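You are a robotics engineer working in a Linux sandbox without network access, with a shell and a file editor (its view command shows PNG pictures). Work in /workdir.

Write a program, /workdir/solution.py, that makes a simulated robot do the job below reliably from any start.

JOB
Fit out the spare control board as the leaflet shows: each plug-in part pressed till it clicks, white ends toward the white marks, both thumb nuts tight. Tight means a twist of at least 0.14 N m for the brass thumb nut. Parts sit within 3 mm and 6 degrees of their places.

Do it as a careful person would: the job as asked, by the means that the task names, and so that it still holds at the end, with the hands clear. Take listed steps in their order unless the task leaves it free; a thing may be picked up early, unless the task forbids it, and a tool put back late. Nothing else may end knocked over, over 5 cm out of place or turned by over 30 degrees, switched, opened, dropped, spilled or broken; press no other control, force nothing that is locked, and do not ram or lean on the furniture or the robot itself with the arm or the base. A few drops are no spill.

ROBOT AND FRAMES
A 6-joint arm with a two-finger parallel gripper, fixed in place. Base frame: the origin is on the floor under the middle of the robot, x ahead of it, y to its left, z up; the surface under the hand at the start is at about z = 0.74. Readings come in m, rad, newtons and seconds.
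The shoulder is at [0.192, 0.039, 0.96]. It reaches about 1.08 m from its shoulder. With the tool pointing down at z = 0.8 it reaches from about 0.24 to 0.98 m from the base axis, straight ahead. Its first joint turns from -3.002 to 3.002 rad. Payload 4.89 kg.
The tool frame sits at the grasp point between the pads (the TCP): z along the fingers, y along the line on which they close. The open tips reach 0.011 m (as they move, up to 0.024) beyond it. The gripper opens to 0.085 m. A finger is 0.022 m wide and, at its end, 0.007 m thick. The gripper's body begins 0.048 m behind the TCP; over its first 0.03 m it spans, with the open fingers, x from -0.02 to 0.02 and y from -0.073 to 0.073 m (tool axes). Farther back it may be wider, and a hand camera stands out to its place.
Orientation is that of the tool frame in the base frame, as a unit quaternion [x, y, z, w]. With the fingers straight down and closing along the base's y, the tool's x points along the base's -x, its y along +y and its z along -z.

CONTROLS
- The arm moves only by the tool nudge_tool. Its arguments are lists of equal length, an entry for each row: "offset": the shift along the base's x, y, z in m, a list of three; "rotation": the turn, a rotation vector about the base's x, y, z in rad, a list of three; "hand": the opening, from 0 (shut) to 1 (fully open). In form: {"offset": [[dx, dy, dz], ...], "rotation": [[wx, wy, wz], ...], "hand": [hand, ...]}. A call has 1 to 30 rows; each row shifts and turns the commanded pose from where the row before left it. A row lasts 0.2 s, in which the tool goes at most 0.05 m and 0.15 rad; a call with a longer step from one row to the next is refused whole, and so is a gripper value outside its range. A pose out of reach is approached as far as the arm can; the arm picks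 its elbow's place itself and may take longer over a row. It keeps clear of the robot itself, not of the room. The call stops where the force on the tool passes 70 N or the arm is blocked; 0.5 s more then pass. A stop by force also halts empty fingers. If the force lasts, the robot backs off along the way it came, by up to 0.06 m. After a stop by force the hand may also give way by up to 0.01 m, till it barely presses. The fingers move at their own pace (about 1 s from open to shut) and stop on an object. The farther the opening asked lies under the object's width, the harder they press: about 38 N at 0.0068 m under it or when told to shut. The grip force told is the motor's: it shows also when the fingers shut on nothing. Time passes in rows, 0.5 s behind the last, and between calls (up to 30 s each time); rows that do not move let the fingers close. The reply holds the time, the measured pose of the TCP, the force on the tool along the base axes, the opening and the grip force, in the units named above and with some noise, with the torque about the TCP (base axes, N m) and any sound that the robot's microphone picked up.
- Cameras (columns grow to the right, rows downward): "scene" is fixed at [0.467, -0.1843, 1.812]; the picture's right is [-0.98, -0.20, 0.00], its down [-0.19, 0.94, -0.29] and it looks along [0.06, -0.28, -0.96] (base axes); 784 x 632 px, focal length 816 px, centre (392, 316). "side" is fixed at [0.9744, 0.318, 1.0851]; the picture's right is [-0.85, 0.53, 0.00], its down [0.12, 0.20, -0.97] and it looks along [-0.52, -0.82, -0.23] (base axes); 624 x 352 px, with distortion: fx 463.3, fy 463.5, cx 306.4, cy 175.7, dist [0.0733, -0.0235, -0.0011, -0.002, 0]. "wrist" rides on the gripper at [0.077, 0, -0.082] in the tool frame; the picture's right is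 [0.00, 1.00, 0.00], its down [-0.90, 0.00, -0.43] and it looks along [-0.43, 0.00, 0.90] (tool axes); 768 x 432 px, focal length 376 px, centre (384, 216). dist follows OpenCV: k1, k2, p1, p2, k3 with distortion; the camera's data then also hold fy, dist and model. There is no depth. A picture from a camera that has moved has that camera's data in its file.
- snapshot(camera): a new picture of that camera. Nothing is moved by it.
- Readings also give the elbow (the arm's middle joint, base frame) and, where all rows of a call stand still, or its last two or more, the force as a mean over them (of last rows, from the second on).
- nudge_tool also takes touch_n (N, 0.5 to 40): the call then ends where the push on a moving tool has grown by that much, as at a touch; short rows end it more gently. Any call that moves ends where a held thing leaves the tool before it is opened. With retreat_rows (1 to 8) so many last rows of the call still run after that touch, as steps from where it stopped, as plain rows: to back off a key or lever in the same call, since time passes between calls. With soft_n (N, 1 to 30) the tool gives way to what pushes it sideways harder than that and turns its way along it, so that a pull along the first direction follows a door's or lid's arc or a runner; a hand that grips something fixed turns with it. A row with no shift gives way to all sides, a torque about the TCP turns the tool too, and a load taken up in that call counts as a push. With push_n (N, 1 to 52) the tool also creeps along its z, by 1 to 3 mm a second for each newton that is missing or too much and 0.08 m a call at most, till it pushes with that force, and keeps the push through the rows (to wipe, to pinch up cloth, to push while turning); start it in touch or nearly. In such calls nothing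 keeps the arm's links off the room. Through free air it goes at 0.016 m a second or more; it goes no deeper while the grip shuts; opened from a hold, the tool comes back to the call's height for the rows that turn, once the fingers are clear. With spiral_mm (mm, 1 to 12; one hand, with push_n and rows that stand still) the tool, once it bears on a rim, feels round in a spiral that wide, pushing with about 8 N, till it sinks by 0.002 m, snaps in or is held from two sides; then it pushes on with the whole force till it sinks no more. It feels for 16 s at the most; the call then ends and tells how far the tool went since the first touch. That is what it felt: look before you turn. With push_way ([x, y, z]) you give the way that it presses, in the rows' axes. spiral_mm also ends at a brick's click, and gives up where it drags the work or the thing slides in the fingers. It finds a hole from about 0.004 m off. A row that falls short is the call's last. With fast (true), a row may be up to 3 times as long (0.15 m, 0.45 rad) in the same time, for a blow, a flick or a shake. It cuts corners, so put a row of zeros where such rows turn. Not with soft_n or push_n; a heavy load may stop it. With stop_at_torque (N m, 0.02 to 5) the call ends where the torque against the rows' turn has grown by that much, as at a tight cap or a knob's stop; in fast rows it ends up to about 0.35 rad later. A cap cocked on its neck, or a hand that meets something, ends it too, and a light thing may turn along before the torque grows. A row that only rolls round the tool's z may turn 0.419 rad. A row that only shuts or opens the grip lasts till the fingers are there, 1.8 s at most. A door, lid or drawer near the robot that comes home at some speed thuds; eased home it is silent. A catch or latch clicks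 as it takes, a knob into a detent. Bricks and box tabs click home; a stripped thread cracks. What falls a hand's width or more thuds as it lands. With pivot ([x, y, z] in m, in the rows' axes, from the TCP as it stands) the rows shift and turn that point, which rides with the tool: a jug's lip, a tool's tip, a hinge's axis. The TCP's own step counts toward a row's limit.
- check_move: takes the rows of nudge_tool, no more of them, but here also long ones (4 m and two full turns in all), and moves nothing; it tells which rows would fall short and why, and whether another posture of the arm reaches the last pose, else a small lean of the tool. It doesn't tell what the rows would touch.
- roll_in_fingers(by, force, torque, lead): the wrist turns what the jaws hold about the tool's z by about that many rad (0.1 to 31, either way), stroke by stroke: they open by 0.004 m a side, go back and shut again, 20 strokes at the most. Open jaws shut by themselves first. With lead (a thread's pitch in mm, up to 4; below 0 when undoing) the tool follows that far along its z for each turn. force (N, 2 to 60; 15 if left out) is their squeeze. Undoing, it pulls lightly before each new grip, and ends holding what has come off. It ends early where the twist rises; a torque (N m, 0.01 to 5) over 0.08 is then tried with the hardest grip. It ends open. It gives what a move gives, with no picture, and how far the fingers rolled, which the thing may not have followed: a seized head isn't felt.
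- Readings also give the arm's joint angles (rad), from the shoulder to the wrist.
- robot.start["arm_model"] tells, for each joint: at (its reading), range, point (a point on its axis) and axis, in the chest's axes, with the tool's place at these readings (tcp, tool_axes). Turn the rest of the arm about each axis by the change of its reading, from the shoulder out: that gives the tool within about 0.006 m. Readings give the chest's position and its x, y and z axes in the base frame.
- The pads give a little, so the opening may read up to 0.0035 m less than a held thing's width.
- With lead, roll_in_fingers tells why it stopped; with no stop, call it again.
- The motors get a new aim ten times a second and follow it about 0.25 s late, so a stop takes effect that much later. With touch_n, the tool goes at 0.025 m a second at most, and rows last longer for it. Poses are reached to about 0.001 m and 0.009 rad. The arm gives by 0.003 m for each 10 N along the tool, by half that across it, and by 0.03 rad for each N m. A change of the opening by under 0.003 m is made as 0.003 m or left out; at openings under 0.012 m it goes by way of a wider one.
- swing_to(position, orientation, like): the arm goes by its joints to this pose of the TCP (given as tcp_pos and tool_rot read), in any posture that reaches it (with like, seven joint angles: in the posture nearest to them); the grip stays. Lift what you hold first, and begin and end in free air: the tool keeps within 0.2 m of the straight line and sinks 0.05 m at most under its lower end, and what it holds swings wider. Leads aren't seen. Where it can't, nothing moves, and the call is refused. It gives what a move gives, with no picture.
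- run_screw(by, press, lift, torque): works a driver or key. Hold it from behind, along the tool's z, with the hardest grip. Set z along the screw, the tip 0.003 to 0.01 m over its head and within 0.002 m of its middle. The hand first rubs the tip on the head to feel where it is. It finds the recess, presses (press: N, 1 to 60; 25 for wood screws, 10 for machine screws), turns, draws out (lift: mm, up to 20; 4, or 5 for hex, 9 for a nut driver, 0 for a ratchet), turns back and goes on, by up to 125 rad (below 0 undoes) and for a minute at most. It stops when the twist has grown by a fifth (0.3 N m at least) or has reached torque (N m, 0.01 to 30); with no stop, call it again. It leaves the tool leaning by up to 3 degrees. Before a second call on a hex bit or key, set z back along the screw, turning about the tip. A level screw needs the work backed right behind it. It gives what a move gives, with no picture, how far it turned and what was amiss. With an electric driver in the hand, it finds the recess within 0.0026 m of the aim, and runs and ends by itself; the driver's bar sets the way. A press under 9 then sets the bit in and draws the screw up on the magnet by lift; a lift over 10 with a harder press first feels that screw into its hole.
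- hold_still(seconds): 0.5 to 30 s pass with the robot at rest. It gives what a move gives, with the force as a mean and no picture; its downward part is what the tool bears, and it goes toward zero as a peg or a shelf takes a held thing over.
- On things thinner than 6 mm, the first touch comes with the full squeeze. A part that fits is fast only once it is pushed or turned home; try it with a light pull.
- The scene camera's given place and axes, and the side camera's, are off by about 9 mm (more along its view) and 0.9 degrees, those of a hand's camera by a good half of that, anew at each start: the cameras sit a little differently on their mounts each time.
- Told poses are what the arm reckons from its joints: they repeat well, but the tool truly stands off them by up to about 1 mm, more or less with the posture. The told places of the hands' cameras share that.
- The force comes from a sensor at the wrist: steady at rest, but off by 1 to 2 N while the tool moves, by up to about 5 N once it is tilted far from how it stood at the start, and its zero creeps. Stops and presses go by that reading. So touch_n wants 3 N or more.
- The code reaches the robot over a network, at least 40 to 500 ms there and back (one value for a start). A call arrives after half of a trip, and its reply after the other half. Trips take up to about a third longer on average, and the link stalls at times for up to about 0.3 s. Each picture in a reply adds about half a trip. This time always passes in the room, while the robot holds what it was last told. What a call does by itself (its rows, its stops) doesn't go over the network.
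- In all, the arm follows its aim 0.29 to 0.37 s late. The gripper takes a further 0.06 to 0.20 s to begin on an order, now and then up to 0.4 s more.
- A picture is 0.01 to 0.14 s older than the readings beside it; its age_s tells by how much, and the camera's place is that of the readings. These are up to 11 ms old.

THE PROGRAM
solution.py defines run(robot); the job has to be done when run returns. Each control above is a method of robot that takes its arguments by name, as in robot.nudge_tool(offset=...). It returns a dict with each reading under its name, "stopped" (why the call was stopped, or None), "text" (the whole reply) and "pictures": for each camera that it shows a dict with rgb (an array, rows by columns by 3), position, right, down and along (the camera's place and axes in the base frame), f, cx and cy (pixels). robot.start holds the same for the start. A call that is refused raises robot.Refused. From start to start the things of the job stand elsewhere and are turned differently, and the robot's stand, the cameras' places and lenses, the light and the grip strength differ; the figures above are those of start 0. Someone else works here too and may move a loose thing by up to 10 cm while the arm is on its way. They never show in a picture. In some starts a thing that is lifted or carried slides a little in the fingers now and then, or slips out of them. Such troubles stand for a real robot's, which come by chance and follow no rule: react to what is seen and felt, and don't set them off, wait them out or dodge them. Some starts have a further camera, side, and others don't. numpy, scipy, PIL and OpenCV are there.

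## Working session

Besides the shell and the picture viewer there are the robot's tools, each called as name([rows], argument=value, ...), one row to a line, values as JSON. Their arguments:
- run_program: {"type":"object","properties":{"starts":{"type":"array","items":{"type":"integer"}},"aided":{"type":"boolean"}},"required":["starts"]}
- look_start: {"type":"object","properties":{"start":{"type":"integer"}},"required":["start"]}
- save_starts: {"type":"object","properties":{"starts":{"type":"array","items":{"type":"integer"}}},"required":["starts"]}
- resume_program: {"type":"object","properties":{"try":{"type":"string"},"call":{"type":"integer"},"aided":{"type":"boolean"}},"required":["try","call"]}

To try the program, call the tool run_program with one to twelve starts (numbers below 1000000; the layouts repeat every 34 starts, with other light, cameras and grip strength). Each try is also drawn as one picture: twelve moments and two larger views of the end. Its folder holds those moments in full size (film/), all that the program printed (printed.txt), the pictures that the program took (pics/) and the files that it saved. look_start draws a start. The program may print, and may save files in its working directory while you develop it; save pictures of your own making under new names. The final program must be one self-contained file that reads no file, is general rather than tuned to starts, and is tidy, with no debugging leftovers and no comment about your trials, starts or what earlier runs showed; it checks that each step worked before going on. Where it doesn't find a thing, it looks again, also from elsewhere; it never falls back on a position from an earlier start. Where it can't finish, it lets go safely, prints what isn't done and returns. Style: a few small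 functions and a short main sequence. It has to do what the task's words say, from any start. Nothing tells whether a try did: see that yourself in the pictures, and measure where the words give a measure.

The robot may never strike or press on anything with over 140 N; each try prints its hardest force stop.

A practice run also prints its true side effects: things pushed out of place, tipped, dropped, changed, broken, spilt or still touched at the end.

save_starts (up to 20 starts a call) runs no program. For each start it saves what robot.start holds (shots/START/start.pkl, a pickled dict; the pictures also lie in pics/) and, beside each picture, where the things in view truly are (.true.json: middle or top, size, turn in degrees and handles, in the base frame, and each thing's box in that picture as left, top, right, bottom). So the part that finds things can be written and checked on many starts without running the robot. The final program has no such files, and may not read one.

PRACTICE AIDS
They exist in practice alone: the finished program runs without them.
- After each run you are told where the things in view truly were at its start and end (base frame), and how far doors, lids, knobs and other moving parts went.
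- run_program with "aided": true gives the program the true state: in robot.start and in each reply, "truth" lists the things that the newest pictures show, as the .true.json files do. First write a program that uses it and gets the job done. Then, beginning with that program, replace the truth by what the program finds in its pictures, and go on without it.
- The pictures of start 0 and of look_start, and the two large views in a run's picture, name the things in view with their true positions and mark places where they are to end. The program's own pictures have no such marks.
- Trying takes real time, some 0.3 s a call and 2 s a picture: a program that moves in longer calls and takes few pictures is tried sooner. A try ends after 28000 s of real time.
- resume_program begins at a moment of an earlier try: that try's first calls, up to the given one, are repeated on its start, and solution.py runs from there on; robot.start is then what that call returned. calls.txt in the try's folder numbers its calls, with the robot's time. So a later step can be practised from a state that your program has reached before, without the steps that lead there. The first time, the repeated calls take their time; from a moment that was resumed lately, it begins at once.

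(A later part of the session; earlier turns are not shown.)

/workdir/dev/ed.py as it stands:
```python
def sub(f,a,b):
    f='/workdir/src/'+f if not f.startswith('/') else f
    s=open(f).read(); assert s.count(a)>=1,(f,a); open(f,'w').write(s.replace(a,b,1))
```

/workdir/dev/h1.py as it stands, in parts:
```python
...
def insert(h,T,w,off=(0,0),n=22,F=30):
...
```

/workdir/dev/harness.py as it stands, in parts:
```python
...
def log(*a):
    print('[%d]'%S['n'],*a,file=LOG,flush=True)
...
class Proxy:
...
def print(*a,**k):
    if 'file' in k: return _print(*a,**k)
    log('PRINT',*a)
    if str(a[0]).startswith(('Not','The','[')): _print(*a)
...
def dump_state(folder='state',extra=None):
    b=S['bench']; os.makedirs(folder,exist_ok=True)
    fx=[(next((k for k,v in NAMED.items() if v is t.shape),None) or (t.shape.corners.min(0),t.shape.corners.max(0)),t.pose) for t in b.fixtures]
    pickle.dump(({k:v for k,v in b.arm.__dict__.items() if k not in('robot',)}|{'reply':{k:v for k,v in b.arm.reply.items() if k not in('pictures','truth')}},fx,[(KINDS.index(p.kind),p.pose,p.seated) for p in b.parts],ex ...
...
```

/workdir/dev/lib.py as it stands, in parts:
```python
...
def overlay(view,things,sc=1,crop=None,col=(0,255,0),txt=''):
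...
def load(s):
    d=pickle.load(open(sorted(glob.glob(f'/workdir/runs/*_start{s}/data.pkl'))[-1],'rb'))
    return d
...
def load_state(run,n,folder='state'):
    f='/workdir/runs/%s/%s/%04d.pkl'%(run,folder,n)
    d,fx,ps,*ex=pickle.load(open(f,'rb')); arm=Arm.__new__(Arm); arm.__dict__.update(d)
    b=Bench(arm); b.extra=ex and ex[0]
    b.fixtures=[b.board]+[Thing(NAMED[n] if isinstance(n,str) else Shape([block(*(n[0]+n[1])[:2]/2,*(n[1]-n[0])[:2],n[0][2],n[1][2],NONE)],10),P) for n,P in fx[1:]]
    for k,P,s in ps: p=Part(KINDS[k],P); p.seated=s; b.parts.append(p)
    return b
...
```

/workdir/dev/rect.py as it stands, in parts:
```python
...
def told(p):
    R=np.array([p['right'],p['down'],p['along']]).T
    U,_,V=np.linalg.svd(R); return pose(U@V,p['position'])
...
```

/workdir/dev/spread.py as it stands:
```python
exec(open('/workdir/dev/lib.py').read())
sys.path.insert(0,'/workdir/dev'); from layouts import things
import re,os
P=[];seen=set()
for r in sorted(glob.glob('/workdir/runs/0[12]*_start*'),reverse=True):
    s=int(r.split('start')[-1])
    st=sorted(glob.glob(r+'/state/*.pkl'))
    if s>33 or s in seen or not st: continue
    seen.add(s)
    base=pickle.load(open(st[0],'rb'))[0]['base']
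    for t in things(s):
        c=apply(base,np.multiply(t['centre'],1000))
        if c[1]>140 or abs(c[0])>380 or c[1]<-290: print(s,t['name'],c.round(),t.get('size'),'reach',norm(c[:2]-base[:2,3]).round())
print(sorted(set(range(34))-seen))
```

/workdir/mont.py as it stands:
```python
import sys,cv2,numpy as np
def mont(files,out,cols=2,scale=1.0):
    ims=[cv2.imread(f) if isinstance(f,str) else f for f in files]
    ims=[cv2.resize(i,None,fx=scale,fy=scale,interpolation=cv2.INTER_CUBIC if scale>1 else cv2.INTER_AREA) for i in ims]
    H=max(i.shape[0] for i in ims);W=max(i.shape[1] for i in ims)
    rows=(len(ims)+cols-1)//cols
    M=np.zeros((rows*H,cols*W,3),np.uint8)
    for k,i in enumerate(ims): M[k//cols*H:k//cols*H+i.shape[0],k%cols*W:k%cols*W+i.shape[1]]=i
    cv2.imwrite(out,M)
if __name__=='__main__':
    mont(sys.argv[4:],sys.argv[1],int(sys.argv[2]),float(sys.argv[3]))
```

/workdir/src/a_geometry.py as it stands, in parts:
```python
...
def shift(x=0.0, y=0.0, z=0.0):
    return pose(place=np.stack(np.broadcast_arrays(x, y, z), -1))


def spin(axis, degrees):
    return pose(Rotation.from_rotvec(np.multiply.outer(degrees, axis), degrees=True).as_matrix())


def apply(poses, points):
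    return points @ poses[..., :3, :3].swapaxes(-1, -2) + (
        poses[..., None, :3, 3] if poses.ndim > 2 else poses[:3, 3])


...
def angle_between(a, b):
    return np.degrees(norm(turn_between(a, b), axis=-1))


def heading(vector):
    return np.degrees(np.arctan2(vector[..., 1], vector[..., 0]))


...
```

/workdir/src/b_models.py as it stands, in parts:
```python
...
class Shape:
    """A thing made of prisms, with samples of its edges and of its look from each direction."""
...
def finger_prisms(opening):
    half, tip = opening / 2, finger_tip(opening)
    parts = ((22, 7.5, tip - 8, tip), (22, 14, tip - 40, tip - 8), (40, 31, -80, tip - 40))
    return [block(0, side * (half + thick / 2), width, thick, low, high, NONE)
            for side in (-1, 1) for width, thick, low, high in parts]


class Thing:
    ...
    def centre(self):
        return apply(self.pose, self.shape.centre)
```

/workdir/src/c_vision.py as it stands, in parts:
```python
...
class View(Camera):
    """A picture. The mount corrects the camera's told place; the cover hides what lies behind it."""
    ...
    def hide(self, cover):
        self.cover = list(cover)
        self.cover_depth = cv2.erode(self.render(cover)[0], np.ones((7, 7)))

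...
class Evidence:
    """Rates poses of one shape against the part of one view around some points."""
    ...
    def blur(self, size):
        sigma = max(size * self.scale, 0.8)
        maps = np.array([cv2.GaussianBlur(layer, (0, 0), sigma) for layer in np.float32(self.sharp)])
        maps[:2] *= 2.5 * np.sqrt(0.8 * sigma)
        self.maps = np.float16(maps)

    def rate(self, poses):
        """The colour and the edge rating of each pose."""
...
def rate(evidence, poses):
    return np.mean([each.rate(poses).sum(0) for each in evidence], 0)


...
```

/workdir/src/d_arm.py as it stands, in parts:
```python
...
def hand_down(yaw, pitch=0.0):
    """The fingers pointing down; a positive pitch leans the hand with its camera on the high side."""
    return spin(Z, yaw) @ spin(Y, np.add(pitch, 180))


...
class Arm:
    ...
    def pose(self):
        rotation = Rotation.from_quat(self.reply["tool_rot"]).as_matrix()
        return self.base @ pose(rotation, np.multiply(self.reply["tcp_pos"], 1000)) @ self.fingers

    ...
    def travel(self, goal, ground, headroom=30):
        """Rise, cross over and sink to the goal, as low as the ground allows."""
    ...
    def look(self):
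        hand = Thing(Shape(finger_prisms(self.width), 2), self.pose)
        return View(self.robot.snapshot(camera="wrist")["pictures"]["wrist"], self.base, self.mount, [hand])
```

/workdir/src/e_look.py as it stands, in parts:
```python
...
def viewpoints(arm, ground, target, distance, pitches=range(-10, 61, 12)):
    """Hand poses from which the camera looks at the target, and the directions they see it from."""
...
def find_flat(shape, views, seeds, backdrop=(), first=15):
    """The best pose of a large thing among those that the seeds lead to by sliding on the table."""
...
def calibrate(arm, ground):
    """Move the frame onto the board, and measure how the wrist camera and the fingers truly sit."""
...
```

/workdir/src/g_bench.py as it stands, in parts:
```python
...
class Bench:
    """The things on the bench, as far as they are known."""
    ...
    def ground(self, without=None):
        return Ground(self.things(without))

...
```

```bash
cd /workdir; python3 - <<'E'
import cv2,numpy as np
a=[cv2.imread(f'/workdir/runs/027_start22/pics/{n}.png') for n in ('000_scene','132_wrist','134_wrist','000_side')]
top=np.hstack([a[1],a[2]]); 
s=np.zeros((a[0].shape[0],top.shape[1],3),np.uint8); s[:,:a[0].shape[1]]=a[0]; s[:a[3].shape[0],-a[3].shape[1]:]=a[3]
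cv2.imwrite('/tmp/m.png',np.vstack([top,s]))
E
```

```text
(no output)
```

View /tmp/m.png

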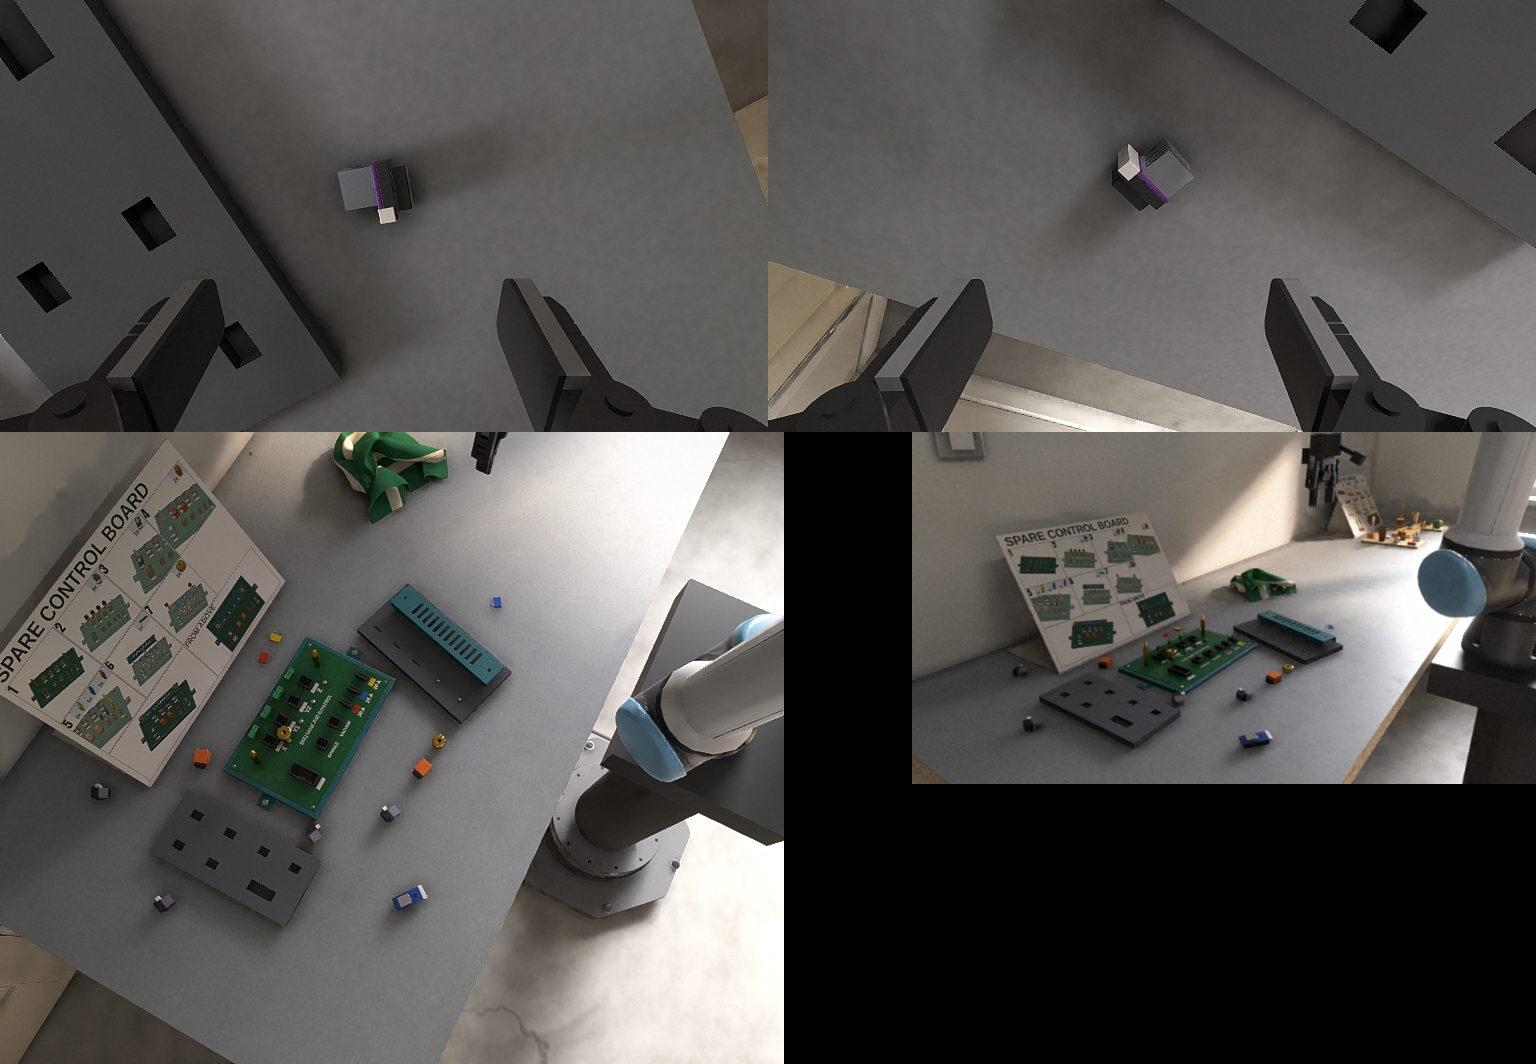

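```bash
cd /workdir; python3 dev/spread.py | grep "leaflet" | cut -c1-120 | head -40; grep -l leaflet shots/*/pics/*.true.json | wc -l; ls runs/027_start22/pics | grep wrist.png | sort -n | head -40 | tr '\n' ' '; cat runs/027_start22/pics/028_wrist.json
```

```text
17 control board leaflet [-13. 256. 133.] [0.42, 0.193, 0.265] reach 900.0
12 control board leaflet [-56. 240. 133.] [0.42, 0.193, 0.265] reach 897.0
4 control board leaflet [ 84. 256. 133.] [0.42, 0.193, 0.265] reach 900.0
9
000_wrist.png 004_wrist.png 006_wrist.png 009_wrist.png 013_wrist.png 016_wrist.png 019_wrist.png 022_wrist.png 025_wrist.png 028_wrist.png 030_wrist.png 033_wrist.png 035_wrist.png 038_wrist.png 040_wrist.png 043_wrist.png 045_wrist.png 048_wrist.png 050_wrist.png 053_wrist.png 055_wrist.png 058_wrist.png 060_wrist.png 063_wrist.png 066_wrist.png 068_wrist.png 071_wrist.png 074_wrist.png 076_wrist.png 079_wrist.png 081_wrist.png 084_wrist.png 086_wrist.png 089_wrist.png 091_wrist.png 094_wrist.png 096_wrist.png 099_wrist.png 101_wrist.png 103_wrist.png {"position": [0.3317, 0.6478, 1.0501], "right": [0.7045, -0.7097, 0.0014], "down": [-0.7097, -0.7045, -0.0077], "along": [0.0064, 0.0043, -1.0], "f": 375.7, "cx": 384.0, "cy": 216.0, "age_s": 0.038}
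```

```bash
cd /workdir; cat >> dev/lib.py <<'E'
def run_views(run,first,count,cam='wrist'):
    import os
    st=sorted(glob.glob('/workdir/runs/%s/state/*.pkl'%run))[0]
    b=load_state(run,int(os.path.basename(st)[:4])); V=[]
    fs=sorted(glob.glob('/workdir/runs/%s/pics/*_%s.png'%(run,cam)),key=lambda f:int(os.path.basename(f).split('_')[0]))
    for f in fs[first:first+count]:
        p=json.load(open(f[:-3]+'json')); p['rgb']=cv2.imread(f)[...,::-1].copy()
        if cam!='wrist': V.append(View(p,b.arm.base)); continue
        v=View(p,b.arm.base,b.arm.mount); v.hide([Thing(Shape(finger_prisms(85),2),v.told@inv(b.arm.lens))]); V.append(v)
    return b,V
E
cat > /tmp/t2.py <<'E'
exec(open('/workdir/dev/lib.py').read())
b,V=run_views('027_start22',1,23)
L=b.fixtures[1]; T=Thing(LEAFLET,shift(0,175)@spin(X,63))
S=V[8:]
ev=[Evidence(LEAFLET,v,np.array([[-150,230,130],[150,230,130.]]),[b.board]) for v in S]
for s in (15,7,3,1.5):
    for e in ev: e.blur(s)
    print(s,np.mean([e.rate(np.array([L.pose,T.pose])) for e in ev],0).ravel())
ims=[overlay(v,[T],.5) for v in V]
ims=[ims[i] for i in (0,1,2,3,4,5,6,7,17,18,19,20,21,22,16,15)]
cv2.imwrite('/tmp/m.png',np.vstack([np.hstack(ims[i:i+4]) for i in range(0,16,4)]))
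E
python3 /tmp/t2.py
```

```text
15 [-0.02 -0.02  0.29 -0.06]
7 [-0.02 -0.01  0.24 -0.01]
3 [-0.02 -0.01  0.19  0.05]
1.5 [-0.02 -0.01  0.16  0.07]
```

View /tmp/m.png

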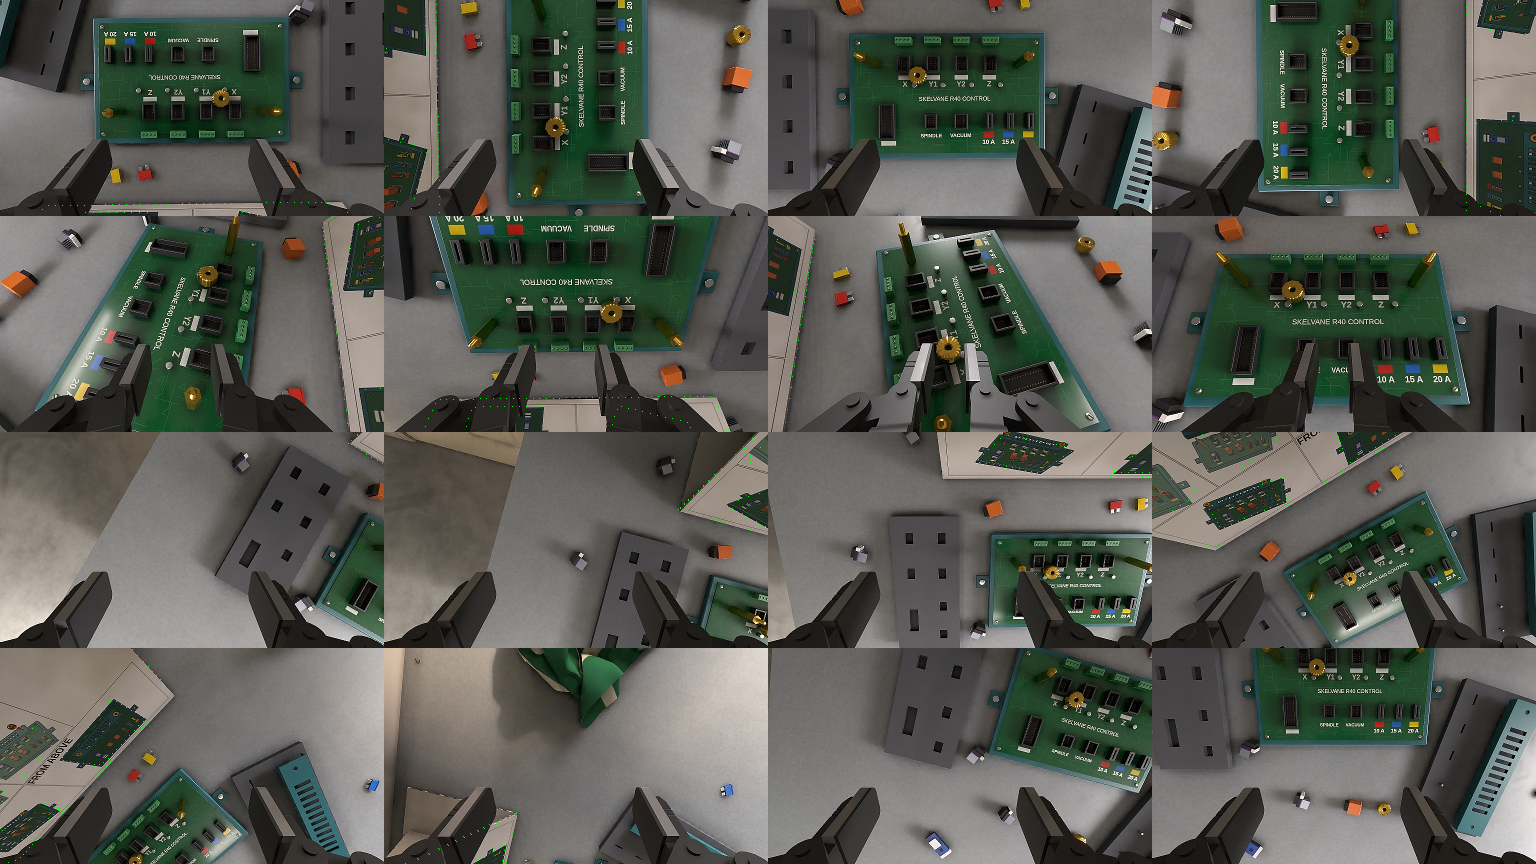

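```bash
cd /workdir; cat dev/ed.py; python3 - <<'E'
import sys; sys.path.insert(0,'/workdir/dev')
from ed import sub
sub('e_look','''def spots_of(view''','''def stand_off(arm, ground, target, yaw, pitch, distance):
    """Aim the camera at the target with the hand as near that yaw as it can be; says whether it got there."""
    hands, _ = viewpoints(arm, ground, target, distance, [pitch])
    return len(hands) > 0 and arm.travel(hands[angle_between(hands, hand_down(yaw, pitch)).argmin()], ground)


def spots_of(view''')
sub('e_look','''        hands, _ = viewpoints(arm, ground, 30 * Z, distance, [pitch])
        if len(hands):
            arm.travel(hands[angle_between(hands, hand_down(yaw, pitch)).argmin()], ground)
            yield''','''        if stand_off(arm, ground, 30 * Z, yaw, pitch, distance):
            yield''')
E
cat > solution.py <<'E'
import sys; sys.path.insert(0,'/workdir/dev')
from harness import *
def run(robot):
    arm=Arm(Proxy(robot)); b=Bench(arm); calibrate(arm,b.ground()); g=b.ground()
    for x,yaw,pitch,d in ((0,90,-35,380),(0,90,-20,400),(-150,60,-25,330),(150,120,-25,330)):
        log(stand_off(arm,g,np.array([x,170,110]),yaw,pitch,d),arm.pose[:3,3]); arm.look()
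    dump_state()
E
```

```text
def sub(f,a,b):
    f='/workdir/src/'+f if not f.startswith('/') else f
    s=open(f).read(); assert s.count(a)>=1,(f,a); open(f,'w').write(s.replace(a,b,1))Traceback (most recent call last):
  File "<stdin>", line 3, in <module>
  File "/workdir/dev/ed.py", line 3, in sub
    s=open(f).read(); assert s.count(a)>=1,(f,a); open(f,'w').write(s.replace(a,b,1))
      ~~~~^^^
FileNotFoundError: [Errno 2] No such file or directory: '/workdir/src/e_look'
```

```bash
cd /workdir; python3 - <<'E'
import sys; sys.path.insert(0,'/workdir/dev')
from ed import sub
sub('e_look.py','''def spots_of(view''','''def stand_off(arm, ground, target, yaw, pitch, distance):
    """Aim the camera at the target with the hand as near that yaw as it can be; says whether it got there."""
    hands, _ = viewpoints(arm, ground, target, distance, [pitch])
    return len(hands) > 0 and arm.travel(hands[angle_between(hands, hand_down(yaw, pitch)).argmin()], ground)


def spots_of(view''')
sub('e_look.py','''        hands, _ = viewpoints(arm, ground, 30 * Z, distance, [pitch])
        if len(hands):
            arm.travel(hands[angle_between(hands, hand_down(yaw, pitch)).argmin()], ground)
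            yield''','''        if stand_off(arm, ground, 30 * Z, yaw, pitch, distance):
            yield''')
E
```

```text
(no output)
```

run_program(starts=[22,3,6,28,29,31,32,4], aided=true)

```text
start 22: the program ran to its end; ended at 66 s after 26 calls; force stops 0; side effects: none; picture: runs/028_start22/film.png
truly, at the start (base frame, m): vented hood middle [0.481, 0.053, 0.767], turned -16.0 degrees; stepper driver middle [0.843, 0.543, 0.748], turned -147.0 degrees; stepper driver middle [0.426, 0.361, 0.748], turned -112.0 degrees; stepper driver middle [0.661, 0.639, 0.748], turned -109.0 degrees; stepper driver middle [0.514, 0.441, 0.748], turned 158.0 degrees; processor module middle [0.338, 0.462, 0.748], turned -37.0 degrees; orange relay middle [0.413, 0.275, 0.748], turned 75.0 degrees; orange relay middle [0.732, 0.424, 0.748], turned 109.0 degrees; red fuse middle [0.735, 0.223, 0.742], turned -169.0 degrees; blue fuse middle [0.437, -0.056, 0.742], turned 32.0 degrees; yellow fuse middle [0.74, 0.179, 0.742], turned -80.0 degrees; brass thumb nut middle [0.632, 0.327, 0.762], turned -140.0 degrees; brass thumb nut middle [0.41, 0.22, 0.747], turned 171.0 degrees; fuse and hood holder middle [0.489, 0.081, 0.756], turned -106.0 degrees; bar towel middle [0.743, -0.212, 0.76], its own corners [[0.703, -0.095, 0.741], [0.785, -0.171, 0.741], [0.737, -0.301, 0.741], [0.626, -0.248, 0.743]], 27% lying open
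truly, at the end (base frame, m): vented hood middle [0.481, 0.053, 0.767], turned -16.0 degrees; stepper driver middle [0.843, 0.543, 0.748], turned -147.0 degrees; stepper driver middle [0.426, 0.361, 0.748], turned -112.0 degrees; stepper driver middle [0.661, 0.639, 0.748], turned -109.0 degrees; stepper driver middle [0.514, 0.441, 0.748], turned 158.0 degrees; processor module middle [0.338, 0.462, 0.748], turned -37.0 degrees; orange relay middle [0.413, 0.275, 0.748], turned 75.0 degrees; orange relay middle [0.732, 0.424, 0.748], turned 109.0 degrees; red fuse middle [0.735, 0.223, 0.742], turned -169.0 degrees; blue fuse middle [0.437, -0.056, 0.742], turned 32.0 degrees; yellow fuse middle [0.74, 0.179, 0.742], turned -80.0 degrees; brass thumb nut middle [0.632, 0.327, 0.762], turned -140.0 degrees; brass thumb nut middle [0.41, 0.22, 0.747], turned 171.0 degrees; fuse and hood holder middle [0.489, 0.081, 0.756], turned -106.0 degrees; control board leaflet middle [0.876, 0.29, 0.873], turned -90.0 degrees; bar towel middle [0.743, -0.212, 0.76], its own corners [[0.703, -0.095, 0.741], [0.785, -0.171, 0.741], [0.737, -0.301, 0.741], [0.626, -0.248, 0.743]], 27% lying open
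truly, parts that move: light switch rocker turns from -7 (shut) to 7 (open) degrees: 7 at the start, 7 to 7 on the way, 7 at the end

start 3: the program ran to its end; ended at 71 s after 26 calls; force stops 0; side effects: none; picture: runs/028_start3/film.png
truly, at the start (base frame, m): vented hood middle [0.687, 0.04, 0.767], turned 24.0 degrees; stepper driver middle [0.66, 0.48, 0.757], turned 70.0 degrees; stepper driver middle [0.511, 0.361, 0.748], turned -5.0 degrees; stepper driver middle [0.424, 0.599, 0.748], turned 40.0 degrees; stepper driver middle [0.761, 0.353, 0.748], turned -112.0 degrees; processor module middle [0.808, 0.707, 0.748], turned -32.0 degrees; orange relay middle [0.767, 0.484, 0.748], turned 102.0 degrees; orange relay middle [0.435, 0.451, 0.748], turned 122.0 degrees; red fuse middle [0.482, 0.315, 0.742], turned -6.0 degrees; blue fuse middle [0.534, 0.29, 0.742], turned 6.0 degrees; yellow fuse middle [0.61, 0.202, 0.748], turned -90.0 degrees; brass thumb nut middle [0.518, 0.231, 0.747], turned 2.0 degrees; brass thumb nut middle [0.592, 0.329, 0.759], turned -112.0 degrees; bar towel middle [0.793, -0.162, 0.76], its own corners [[0.753, -0.045, 0.741], [0.835, -0.121, 0.741], [0.787, -0.251, 0.741], [0.676, -0.198, 0.743]], 27% lying open; fuse and hood holder middle [0.675, 0.067, 0.756], turned -66.0 degrees
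truly, at the end (base frame, m): vented hood middle [0.687, 0.04, 0.767], turned 24.0 degrees; stepper driver middle [0.66, 0.48, 0.757], turned 70.0 degrees; stepper driver middle [0.511, 0.361, 0.748], turned -5.0 degrees; stepper driver middle [0.424, 0.599, 0.748], turned 40.0 degrees; stepper driver middle [0.761, 0.353, 0.748], turned -112.0 degrees; processor module middle [0.808, 0.707, 0.748], turned -32.0 degrees; orange relay middle [0.767, 0.484, 0.748], turned 102.0 degrees; orange relay middle [0.435, 0.451, 0.748], turned 122.0 degrees; red fuse middle [0.482, 0.315, 0.742], turned -6.0 degrees; blue fuse middle [0.534, 0.29, 0.742], turned 6.0 degrees; yellow fuse middle [0.61, 0.202, 0.748], turned -90.0 degrees; brass thumb nut middle [0.518, 0.231, 0.747], turned 2.0 degrees; brass thumb nut middle [0.592, 0.329, 0.759], turned -112.0 degrees; fuse and hood holder middle [0.675, 0.067, 0.756], turned -66.0 degrees; bar towel middle [0.793, -0.162, 0.76], its own corners [[0.753, -0.045, 0.741], [0.835, -0.121, 0.741], [0.787, -0.251, 0.741], [0.676, -0.198, 0.743]], 27% lying open; control board leaflet middle [0.897, 0.425, 0.873], turned -89.0 degrees
truly, parts that move: light switch rocker turns from -7 (shut) to 7 (open) degrees: 7 at the start, 7 to 7 on the way, 7 at the end

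start 6: the program ran to its end; ended at 72 s after 26 calls; force stops 0; side effects: none; picture: runs/028_start6/film.png
truly, at the start (base frame, m): vented hood middle [0.787, -0.119, 0.767], turned 5.0 degrees; stepper driver middle [0.612, 0.298, 0.748], turned 50.0 degrees; stepper driver middle [0.543, 0.415, 0.748], turned -111.0 degrees; stepper driver middle [0.855, 0.234, 0.752], turned -1.0 degrees; stepper driver middle [0.634, 0.152, 0.748], turned 29.0 degrees; processor module middle [0.728, 0.573, 0.748], turned -55.0 degrees; orange relay middle [0.58, 0.249, 0.748], turned -28.0 degrees; orange relay middle [0.563, 0.315, 0.748], turned 86.0 degrees; red fuse middle [0.496, 0.132, 0.742], turned -67.0 degrees; blue fuse middle [0.831, 0.018, 0.742], turned 80.0 degrees; yellow fuse middle [0.941, -0.012, 0.742], turned 34.0 degrees; brass thumb nut middle [0.705, 0.192, 0.759], turned -36.0 degrees; brass thumb nut middle [0.59, -0.081, 0.747], turned -60.0 degrees
truly, at the end (base frame, m): vented hood middle [0.787, -0.119, 0.767], turned 5.0 degrees; stepper driver middle [0.612, 0.298, 0.748], turned 50.0 degrees; stepper driver middle [0.543, 0.415, 0.748], turned -111.0 degrees; stepper driver middle [0.855, 0.234, 0.752], turned -1.0 degrees; stepper driver middle [0.634, 0.152, 0.748], turned 29.0 degrees; processor module middle [0.728, 0.573, 0.748], turned -55.0 degrees; orange relay middle [0.58, 0.249, 0.748], turned -28.0 degrees; orange relay middle [0.563, 0.315, 0.748], turned 86.0 degrees; red fuse middle [0.496, 0.132, 0.742], turned -67.0 degrees; blue fuse middle [0.831, 0.018, 0.742], turned 80.0 degrees; yellow fuse middle [0.941, -0.012, 0.742], turned 34.0 degrees; brass thumb nut middle [0.705, 0.192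, 0.759], turned -36.0 degrees; brass thumb nut middle [0.59, -0.081, 0.747], turned -60.0 degrees; fuse and hood holder middle [0.785, -0.09, 0.756], turned -85.0 degrees; control board leaflet middle [0.999, 0.25, 0.873], turned -93.0 degrees; bar towel middle [0.893, -0.312, 0.76], its own corners [[0.853, -0.195, 0.741], [0.935, -0.272, 0.741], [0.887, -0.401, 0.741], [0.776, -0.348, 0.743]], 27% lying open
truly, parts that move: light switch rocker turns from -7 (shut) to 7 (open) degrees: 7 at the start, 7 to 7 on the way, 7 at the end

start 28: the program ran to its end; ended at 61 s after 26 calls; force stops 0; side effects: none; picture: runs/028_start28/film.png
truly, at the start (base frame, m): vented hood middle [0.602, 0.068, 0.767], turned -17.0 degrees; stepper driver middle [0.55, 0.748, 0.748], turned -146.0 degrees; stepper driver middle [0.398, 0.36, 0.748], turned -122.0 degrees; stepper driver middle [0.7, 0.723, 0.748], turned 109.0 degrees; stepper driver middle [0.453, 0.436, 0.748], turned 10.0 degrees; processor module middle [0.363, 0.535, 0.748], turned 101.0 degrees; orange relay middle [0.641, 0.734, 0.748], turned 173.0 degrees; orange relay middle [0.426, 0.692, 0.748], turned -99.0 degrees; red fuse middle [0.504, 0.281, 0.742], turned 157.0 degrees; blue fuse middle [0.446, 0.155, 0.742], turned -178.0 degrees; yellow fuse middle [0.49, 0.481, 0.742], turned 90.0 degrees; brass thumb nut middle [0.459, 0.227, 0.747], turned 155.0 degrees; brass thumb nut middle [0.719, 0.287, 0.747], turned 109.0 degrees; fuse and hood holder middle [0.611, 0.095, 0.756], turned -107.0 degrees
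truly, at the end (base frame, m): vented hood middle [0.602, 0.068, 0.767], turned -17.0 degrees; stepper driver middle [0.55, 0.748, 0.748], turned -146.0 degrees; stepper driver middle [0.398, 0.36, 0.748], turned -122.0 degrees; stepper driver middle [0.7, 0.723, 0.748], turned 109.0 degrees; stepper driver middle [0.453, 0.436, 0.748], turned 10.0 degrees; processor module middle [0.363, 0.535, 0.748], turned 101.0 degrees; orange relay middle [0.641, 0.734, 0.748], turned 173.0 degrees; orange relay middle [0.426, 0.692, 0.748], turned -99.0 degrees; red fuse middle [0.504, 0.281, 0.742], turned 157.0 degrees; blue fuse middle [0.446, 0.155, 0.742], turned -178.0 degrees; yellow fuse middle [0.49, 0.481, 0.742], turned 90.0 degrees; brass thumb nut middle [0.459, 0.227, 0.747], turned 155.0 degrees; brass thumb nut middle [0.719, 0.287, 0.747], turned 109.0 degrees; fuse and hood holder middle [0.611, 0.095, 0.756], turned -107.0 degrees; control board leaflet middle [0.859, 0.352, 0.873], turned -90.0 degrees; bar towel middle [0.743, -0.162, 0.76], its own corners [[0.703, -0.045, 0.741], [0.785, -0.122, 0.741], [0.737, -0.251, 0.741], [0.626, -0.198, 0.743]], 27% lying open
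truly, parts that move: light switch rocker turns from -7 (shut) to 7 (open) degrees: 7 at the start, 7 to 7 on the way, 7 at the end

start 29: the program ran to its end; ended at 62 s after 26 calls; force stops 0; side effects: none; picture: runs/028_start29/film.png
truly, at the start (base frame, m): vented hood middle [0.595, 0.043, 0.767], turned -1.0 degrees; stepper driver middle [0.678, 0.696, 0.748], turned 48.0 degrees; stepper driver middle [0.403, 0.588, 0.748], turned 116.0 degrees; stepper driver middle [0.74, 0.44, 0.748], turned -165.0 degrees; stepper driver middle [0.582, 0.695, 0.748], turned 9.0 degrees; processor module middle [0.294, 0.429, 0.748], turned 174.0 degrees; orange relay middle [0.353, 0.405, 0.748], turned 118.0 degrees; orange relay middle [0.707, 0.647, 0.748], turned -173.0 degrees; red fuse middle [0.644, -0.038, 0.742], turned 103.0 degrees; blue fuse middle [0.802, 0.053, 0.742], turned -35.0 degrees; yellow fuse middle [0.603, 0.205, 0.752], turned -90.0 degrees; brass thumb nut middle [0.417, 0.142, 0.747], turned -21.0 degrees; brass thumb nut middle [0.474, 0.333, 0.747], turned 32.0 degrees
truly, at the end (base frame, m): vented hood middle [0.595, 0.043, 0.767], turned -1.0 degrees; stepper driver middle [0.678, 0.696, 0.748], turned 48.0 degrees; stepper driver middle [0.403, 0.588, 0.748], turned 116.0 degrees; stepper driver middle [0.74, 0.44, 0.748], turned -165.0 degrees; stepper driver middle [0.582, 0.695, 0.748], turned 9.0 degrees; processor module middle [0.294, 0.429, 0.748], turned 174.0 degrees; orange relay middle [0.353, 0.405, 0.748], turned 118.0 degrees; orange relay middle [0.707, 0.647, 0.748], turned -173.0 degrees; red fuse middle [0.644, -0.038, 0.742], turned 103.0 degrees; blue fuse middle [0.802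, 0.053, 0.742], turned -35.0 degrees; yellow fuse middle [0.603, 0.205, 0.752], turned -90.0 degrees; brass thumb nut middle [0.417, 0.142, 0.747], turned -21.0 degrees; brass thumb nut middle [0.474, 0.333, 0.747], turned 32.0 degrees; fuse and hood holder middle [0.595, 0.072, 0.756], turned -91.0 degrees; control board leaflet middle [0.876, 0.34, 0.873], turned -90.0 degrees; bar towel middle [0.743, -0.162, 0.76], its own corners [[0.703, -0.045, 0.741], [0.785, -0.122, 0.741], [0.737, -0.251, 0.741], [0.626, -0.198, 0.743]], 27% lying open
truly, parts that move: light switch rocker turns from -7 (shut) to 7 (open) degrees: 7 at the start, 7 to 7 on the way, 7 at the end

start 31: the program ran to its end; ended at 66 s after 26 calls; force stops 0; side effects: none; picture: runs/028_start31/film.png
truly, at the start (base frame, m): vented hood middle [0.596, 0.02, 0.767], turned 0.0 degrees; stepper driver middle [0.73, 0.401, 0.748], turned 17.0 degrees; stepper driver middle [0.763, 0.565, 0.748], turned -81.0 degrees; stepper driver middle [0.715, 0.449, 0.748], turned -86.0 degrees; stepper driver middle [0.507, 0.383, 0.748], turned -179.0 degrees; processor module middle [0.736, 0.343, 0.748], turned 27.0 degrees; orange relay middle [0.705, 0.25, 0.753], turned -11.0 degrees; orange relay middle [0.455, 0.417, 0.748], turned -154.0 degrees; red fuse middle [0.725, 0.17, 0.742], turned -62.0 degrees; blue fuse middle [0.46, 0.228, 0.742], turned -154.0 degrees; yellow fuse middle [0.482, -0.084, 0.742], turned 127.0 degrees; brass thumb nut middle [0.61, 0.203, 0.759], turned -81.0 degrees; brass thumb nut middle [0.493, 0.345, 0.747], turned 105.0 degrees; module holder middle [0.602, 0.53, 0.747], turned -90.0 degrees
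truly, at the end (base frame, m): vented hood middle [0.596, 0.02, 0.767], turned 0.0 degrees; stepper driver middle [0.73, 0.401, 0.748], turned 17.0 degrees; stepper driver middle [0.763, 0.565, 0.748], turned -81.0 degrees; stepper driver middle [0.715, 0.449, 0.748], turned -86.0 degrees; stepper driver middle [0.507, 0.383, 0.748], turned -179.0 degrees; processor module middle [0.736, 0.343, 0.748], turned 27.0 degrees; orange relay middle [0.705, 0.25, 0.753], turned -11.0 degrees; orange relay middle [0.455, 0.417, 0.748], turned -154.0 degrees; red fuse middle [0.725, 0.17, 0.742], turned -62.0 degrees; blue fuse middle [0.46, 0.228, 0.742], turned -154.0 degrees; yellow fuse middle [0.482, -0.084, 0.742], turned 127.0 degrees; brass thumb nut middle [0.61, 0.203, 0.759], turned -81.0 degrees; brass thumb nut middle [0.493, 0.345, 0.747], turned 105.0 degrees; fuse and hood holder middle [0.596, 0.049, 0.756], turned -90.0 degrees; control board leaflet middle [0.876, 0.29, 0.873], turned -90.0 degrees; bar towel middle [0.743, -0.212, 0.76], its own corners [[0.703, -0.095, 0.741], [0.785, -0.171, 0.741], [0.737, -0.301, 0.741], [0.626, -0.248, 0.743]], 27% lying open
truly, parts that move: light switch rocker turns from -7 (shut) to 7 (open) degrees: 7 at the start, 7 to 7 on the way, 7 at the end

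start 32: the program ran to its end; ended at 61 s after 26 calls; force stops 0; side effects: none; picture: runs/028_start32/film.png
truly, at the start (base frame, m): vented hood middle [0.566, 0.515, 0.767], turned 55.0 degrees; stepper driver middle [0.059, 0.713, 0.748], turned -117.0 degrees; stepper driver middle [0.347, 0.902, 0.748], turned 151.0 degrees; stepper driver middle [0.165, 0.995, 0.748], turned 18.0 degrees; stepper driver middle [0.063, 0.917, 0.748], turned 102.0 degrees; processor module middle [0.295, 0.592, 0.748], turned 180.0 degrees; orange relay middle [0.189, 0.606, 0.748], turned 8.0 degrees; orange relay middle [0.129, 0.634, 0.748], turned 102.0 degrees; red fuse middle [0.495, 0.742, 0.742], turned 156.0 degrees; blue fuse middle [0.351, 0.47, 0.742], turned -21.0 degrees; yellow fuse middle [0.296, 0.522, 0.742], turned -132.0 degrees; brass thumb nut middle [0.391, 0.667, 0.759], turned -149.0 degrees; brass thumb nut middle [0.479, 0.638, 0.759], turned 59.0 degrees; module holder middle [0.192, 0.871, 0.747], turned -45.0 degrees
truly, at the end (base frame, m): vented hood middle [0.566, 0.515, 0.767], turned 55.0 degrees; stepper driver middle [0.059, 0.713, 0.748], turned -117.0 degrees; stepper driver middle [0.347, 0.902, 0.748], turned 151.0 degrees; stepper driver middle [0.165, 0.995, 0.748], turned 18.0 degrees; stepper driver middle [0.063, 0.917, 0.748], turned 102.0 degrees; processor module middle [0.295, 0.592, 0.748], turned 180.0 degrees; orange relay middle [0.189, 0.606, 0.748], turned 8.0 degrees; orange relay middle [0.129, 0.634, 0.748], turned 102.0 degrees; red fuse middle [0.495, 0.742, 0.742], turned 156.0 degrees; blue fuse middle [0.351, 0.47, 0.742], turned -21.0 degrees; yellow fuse middle [0.296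, 0.522, 0.742], turned -132.0 degrees; brass thumb nut middle [0.391, 0.667, 0.759], turned -149.0 degrees; brass thumb nut middle [0.479, 0.638, 0.759], turned 59.0 degrees; fuse and hood holder middle [0.542, 0.532, 0.756], turned -35.0 degrees; control board leaflet middle [0.57, 0.877, 0.873], turned -47.0 degrees; bar towel middle [0.817, 0.446, 0.76], its own corners [[0.706, 0.5, 0.741], [0.818, 0.505, 0.741], [0.876, 0.379, 0.741], [0.759, 0.338, 0.743]], 27% lying open
truly, parts that move: light switch rocker turns from -7 (shut) to 7 (open) degrees: 7 at the start, 7 to 7 on the way, 7 at the end

start 4: the program ran to its end; ended at 66 s after 26 calls; force stops 0; side effects: none; picture: runs/028_start4/film.png
truly, at the start (base frame, m): vented hood middle [0.564, 0.017, 0.767], turned -3.0 degrees; stepper driver middle [0.43, 0.39, 0.748], turned -67.0 degrees; stepper driver middle [0.615, 0.516, 0.751], turned 84.0 degrees; stepper driver middle [0.483, 0.462, 0.748], turned 152.0 degrees; stepper driver middle [0.79, 0.508, 0.748], turned -1.0 degrees; processor module middle [0.407, 0.593, 0.748], turned -93.0 degrees; orange relay middle [0.601, 0.697, 0.748], turned 75.0 degrees; orange relay middle [0.364, 0.399, 0.748], turned -132.0 degrees; red fuse middle [0.505, 0.256, 0.742], turned -169.0 degrees; blue fuse middle [0.56, 0.164, 0.742], turned 171.0 degrees; yellow fuse middle [0.514, 0.17, 0.742], turned -29.0 degrees; brass thumb nut middle [0.452, 0.307, 0.747], turned -75.0 degrees; brass thumb nut middle [0.443, 0.158, 0.747], turned -61.0 degrees; fuse and hood holder middle [0.566, 0.046, 0.756], turned -93.0 degrees; bar towel middle [0.743, -0.162, 0.76], its own corners [[0.703, -0.045, 0.741], [0.785,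 -0.121, 0.741], [0.737, -0.251, 0.741], [0.626, -0.198, 0.743]], 27% lying open; control board leaflet middle [0.863, 0.256, 0.873], turned -95.0 degrees
truly, at the end (base frame, m): vented hood middle [0.564, 0.017, 0.767], turned -3.0 degrees; stepper driver middle [0.43, 0.39, 0.748], turned -67.0 degrees; stepper driver middle [0.615, 0.516, 0.751], turned 84.0 degrees; stepper driver middle [0.483, 0.462, 0.748], turned 152.0 degrees; stepper driver middle [0.79, 0.508, 0.748], turned -1.0 degrees; processor module middle [0.407, 0.593, 0.748], turned -93.0 degrees; orange relay middle [0.601, 0.697, 0.748], turned 75.0 degrees; orange relay middle [0.364, 0.399, 0.748], turned -132.0 degrees; red fuse middle [0.505, 0.256, 0.742], turned -169.0 degrees; blue fuse middle [0.56, 0.164, 0.742], turned 171.0 degrees; yellow fuse middle [0.514, 0.17, 0.742], turned -29.0 degrees; brass thumb nut middle [0.452, 0.307, 0.747], turned -75.0 degrees; brass thumb nut middle [0.443, 0.158, 0.747], turned -61.0 degrees; control board leaflet middle [0.863, 0.256, 0.873], turned -95.0 degrees; fuse and hood holder middle [0.566, 0.046, 0.756], turned -93.0 degrees; bar towel middle [0.743, -0.162, 0.76], its own corners [[0.703, -0.045, 0.741], [0.785, -0.121, 0.741], [0.737, -0.251, 0.741], [0.626, -0.198, 0.743]], 27% lying open
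truly, parts that move: light switch rocker turns from -7 (shut) to 7 (open) degrees: 7 at the start, 7 to 7 on the way, 7 at the end
```

```bash
cd /workdir; cat > /tmp/t2.py <<'E'
exec(open('/workdir/dev/lib.py').read())
TR={22:(.876,.29,-90),3:(.897,.425,-89),6:(.999,.25,-93),28:(.859,.352,-90),29:(.876,.34,-90),31:(.876,.29,-90),32:(.57,.877,-47),4:(.863,.256,-95)}
ims=[]
for s,t in TR.items():
    b,V=run_views('028_start%d'%s,1,12); print(s,len(V))
    c=apply(b.arm.base,np.array([t[0],t[1],.873])*1000); yaw=t[2]+heading(b.arm.base[:3,0])
    T=Thing(LEAFLET,shift(c[0],c[1])@spin(Z,yaw)@shift(y=-96.5)@spin(X,63))
    print('  true',T.pose[:2,3].round(),round(yaw))
    for v in V[-4:]:
        seeds = shift(*RANDOM.uniform([-150, 130], [150, 230], (500, 2)).T) @ spin(Z, RANDOM.uniform(-12, 12, 500))
        L,sc=find_flat(LEAFLET,[v],seeds@spin(X,63),[b.board])
        e=Evidence(LEAFLET,v,T.centre[None],[b.board]); e.blur(1.5)
        print('  ',L.pose[:2,3].round(),round(heading(L.pose[:3,0])),'%.2f'%sc,e.rate(L.pose[None]).ravel())
        if s in(22,3,32,4): ims.append(overlay(v,[L],.5))
cv2.imwrite('/tmp/m.png',np.vstack([np.hstack(ims[i:i+4]) for i in range(0,16,4)]))
E
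python3 /tmp/t2.py
```

```text
22 12
  true [  0. 173.] 0
   [  7. 184.] 2 0.76 [-0.24  1.  ]
   [ -0. 178.] -3 0.67 [-0.23  0.91]
   [ -0. 178.] -1 0.67 [-0.19  0.86]
   [  0. 175.] 0 0.72 [-0.13  0.85]
3 12
  true [-84. 143.] 1
   [-83. 148.] 1 0.63 [-0.23  0.86]
   [-83. 146.] 1 0.77 [-0.2   0.97]
   [-75. 146.] 1 0.74 [-0.21  0.96]
   [-83. 146.] 1 0.52 [-0.11  0.63]
6 12
  true [-66. 146.] -3
   [-70. 159.] -2 0.74 [-0.23  0.97]
   [-64. 148.] -3 0.74 [-0.19  0.93]
   [-66. 152.] -4 0.71 [-0.17  0.9 ]
   [-62. 148.] -3 0.69 [-0.11  0.79]
28 12
  true [-12. 155.] 0
   [-25. 164.] -4 0.69 [-0.25  0.94]
   [-11. 157.] 0 0.71 [-0.21  0.93]
   [ -1. 165.] 1 0.74 [-0.18  0.92]
   [-10. 152.] -1 0.74 [-0.19  0.92]
29 12
  true [ -0. 173.] 0
   [  0. 176.] 0 0.53 [-0.25  0.78]
   [ -0. 174.] 0 0.67 [-0.27  0.94]
   [ -1. 175.] -1 0.61 [-0.2   0.82]
   [  1. 175.] 0 0.62 [-0.19  0.81]
31 12
  true [ -0. 172.] 0
   [  4. 191.] 2 0.71 [-0.24  0.95]
   [ -1. 174.] 0 0.71 [-0.23  0.94]
   [ 10. 183.] 1 0.74 [-0.16  0.91]
   [ -9. 176.] -1 0.65 [-0.17  0.82]
32 12
  true [ 19. 170.] -2
   [ 23. 182.] -2 0.70 [-0.25  0.96]
   [ 29. 170.] -1 0.74 [-0.27  1.02]
   [ 17. 171.] -2 0.81 [-0.16  0.97]
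   [  9. 174.] -2 0.73 [-0.19  0.92]
4 12
  true [ 76. 160.] -5
   [ 76. 164.] -6 0.59 [-0.25  0.83]
   [ 75. 163.] -6 0.65 [-0.25  0.91]
   [ 74. 164.] -5 0.61 [-0.15  0.76]
   [ 76. 162.] -5 0.63 [-0.19  0.81]
```

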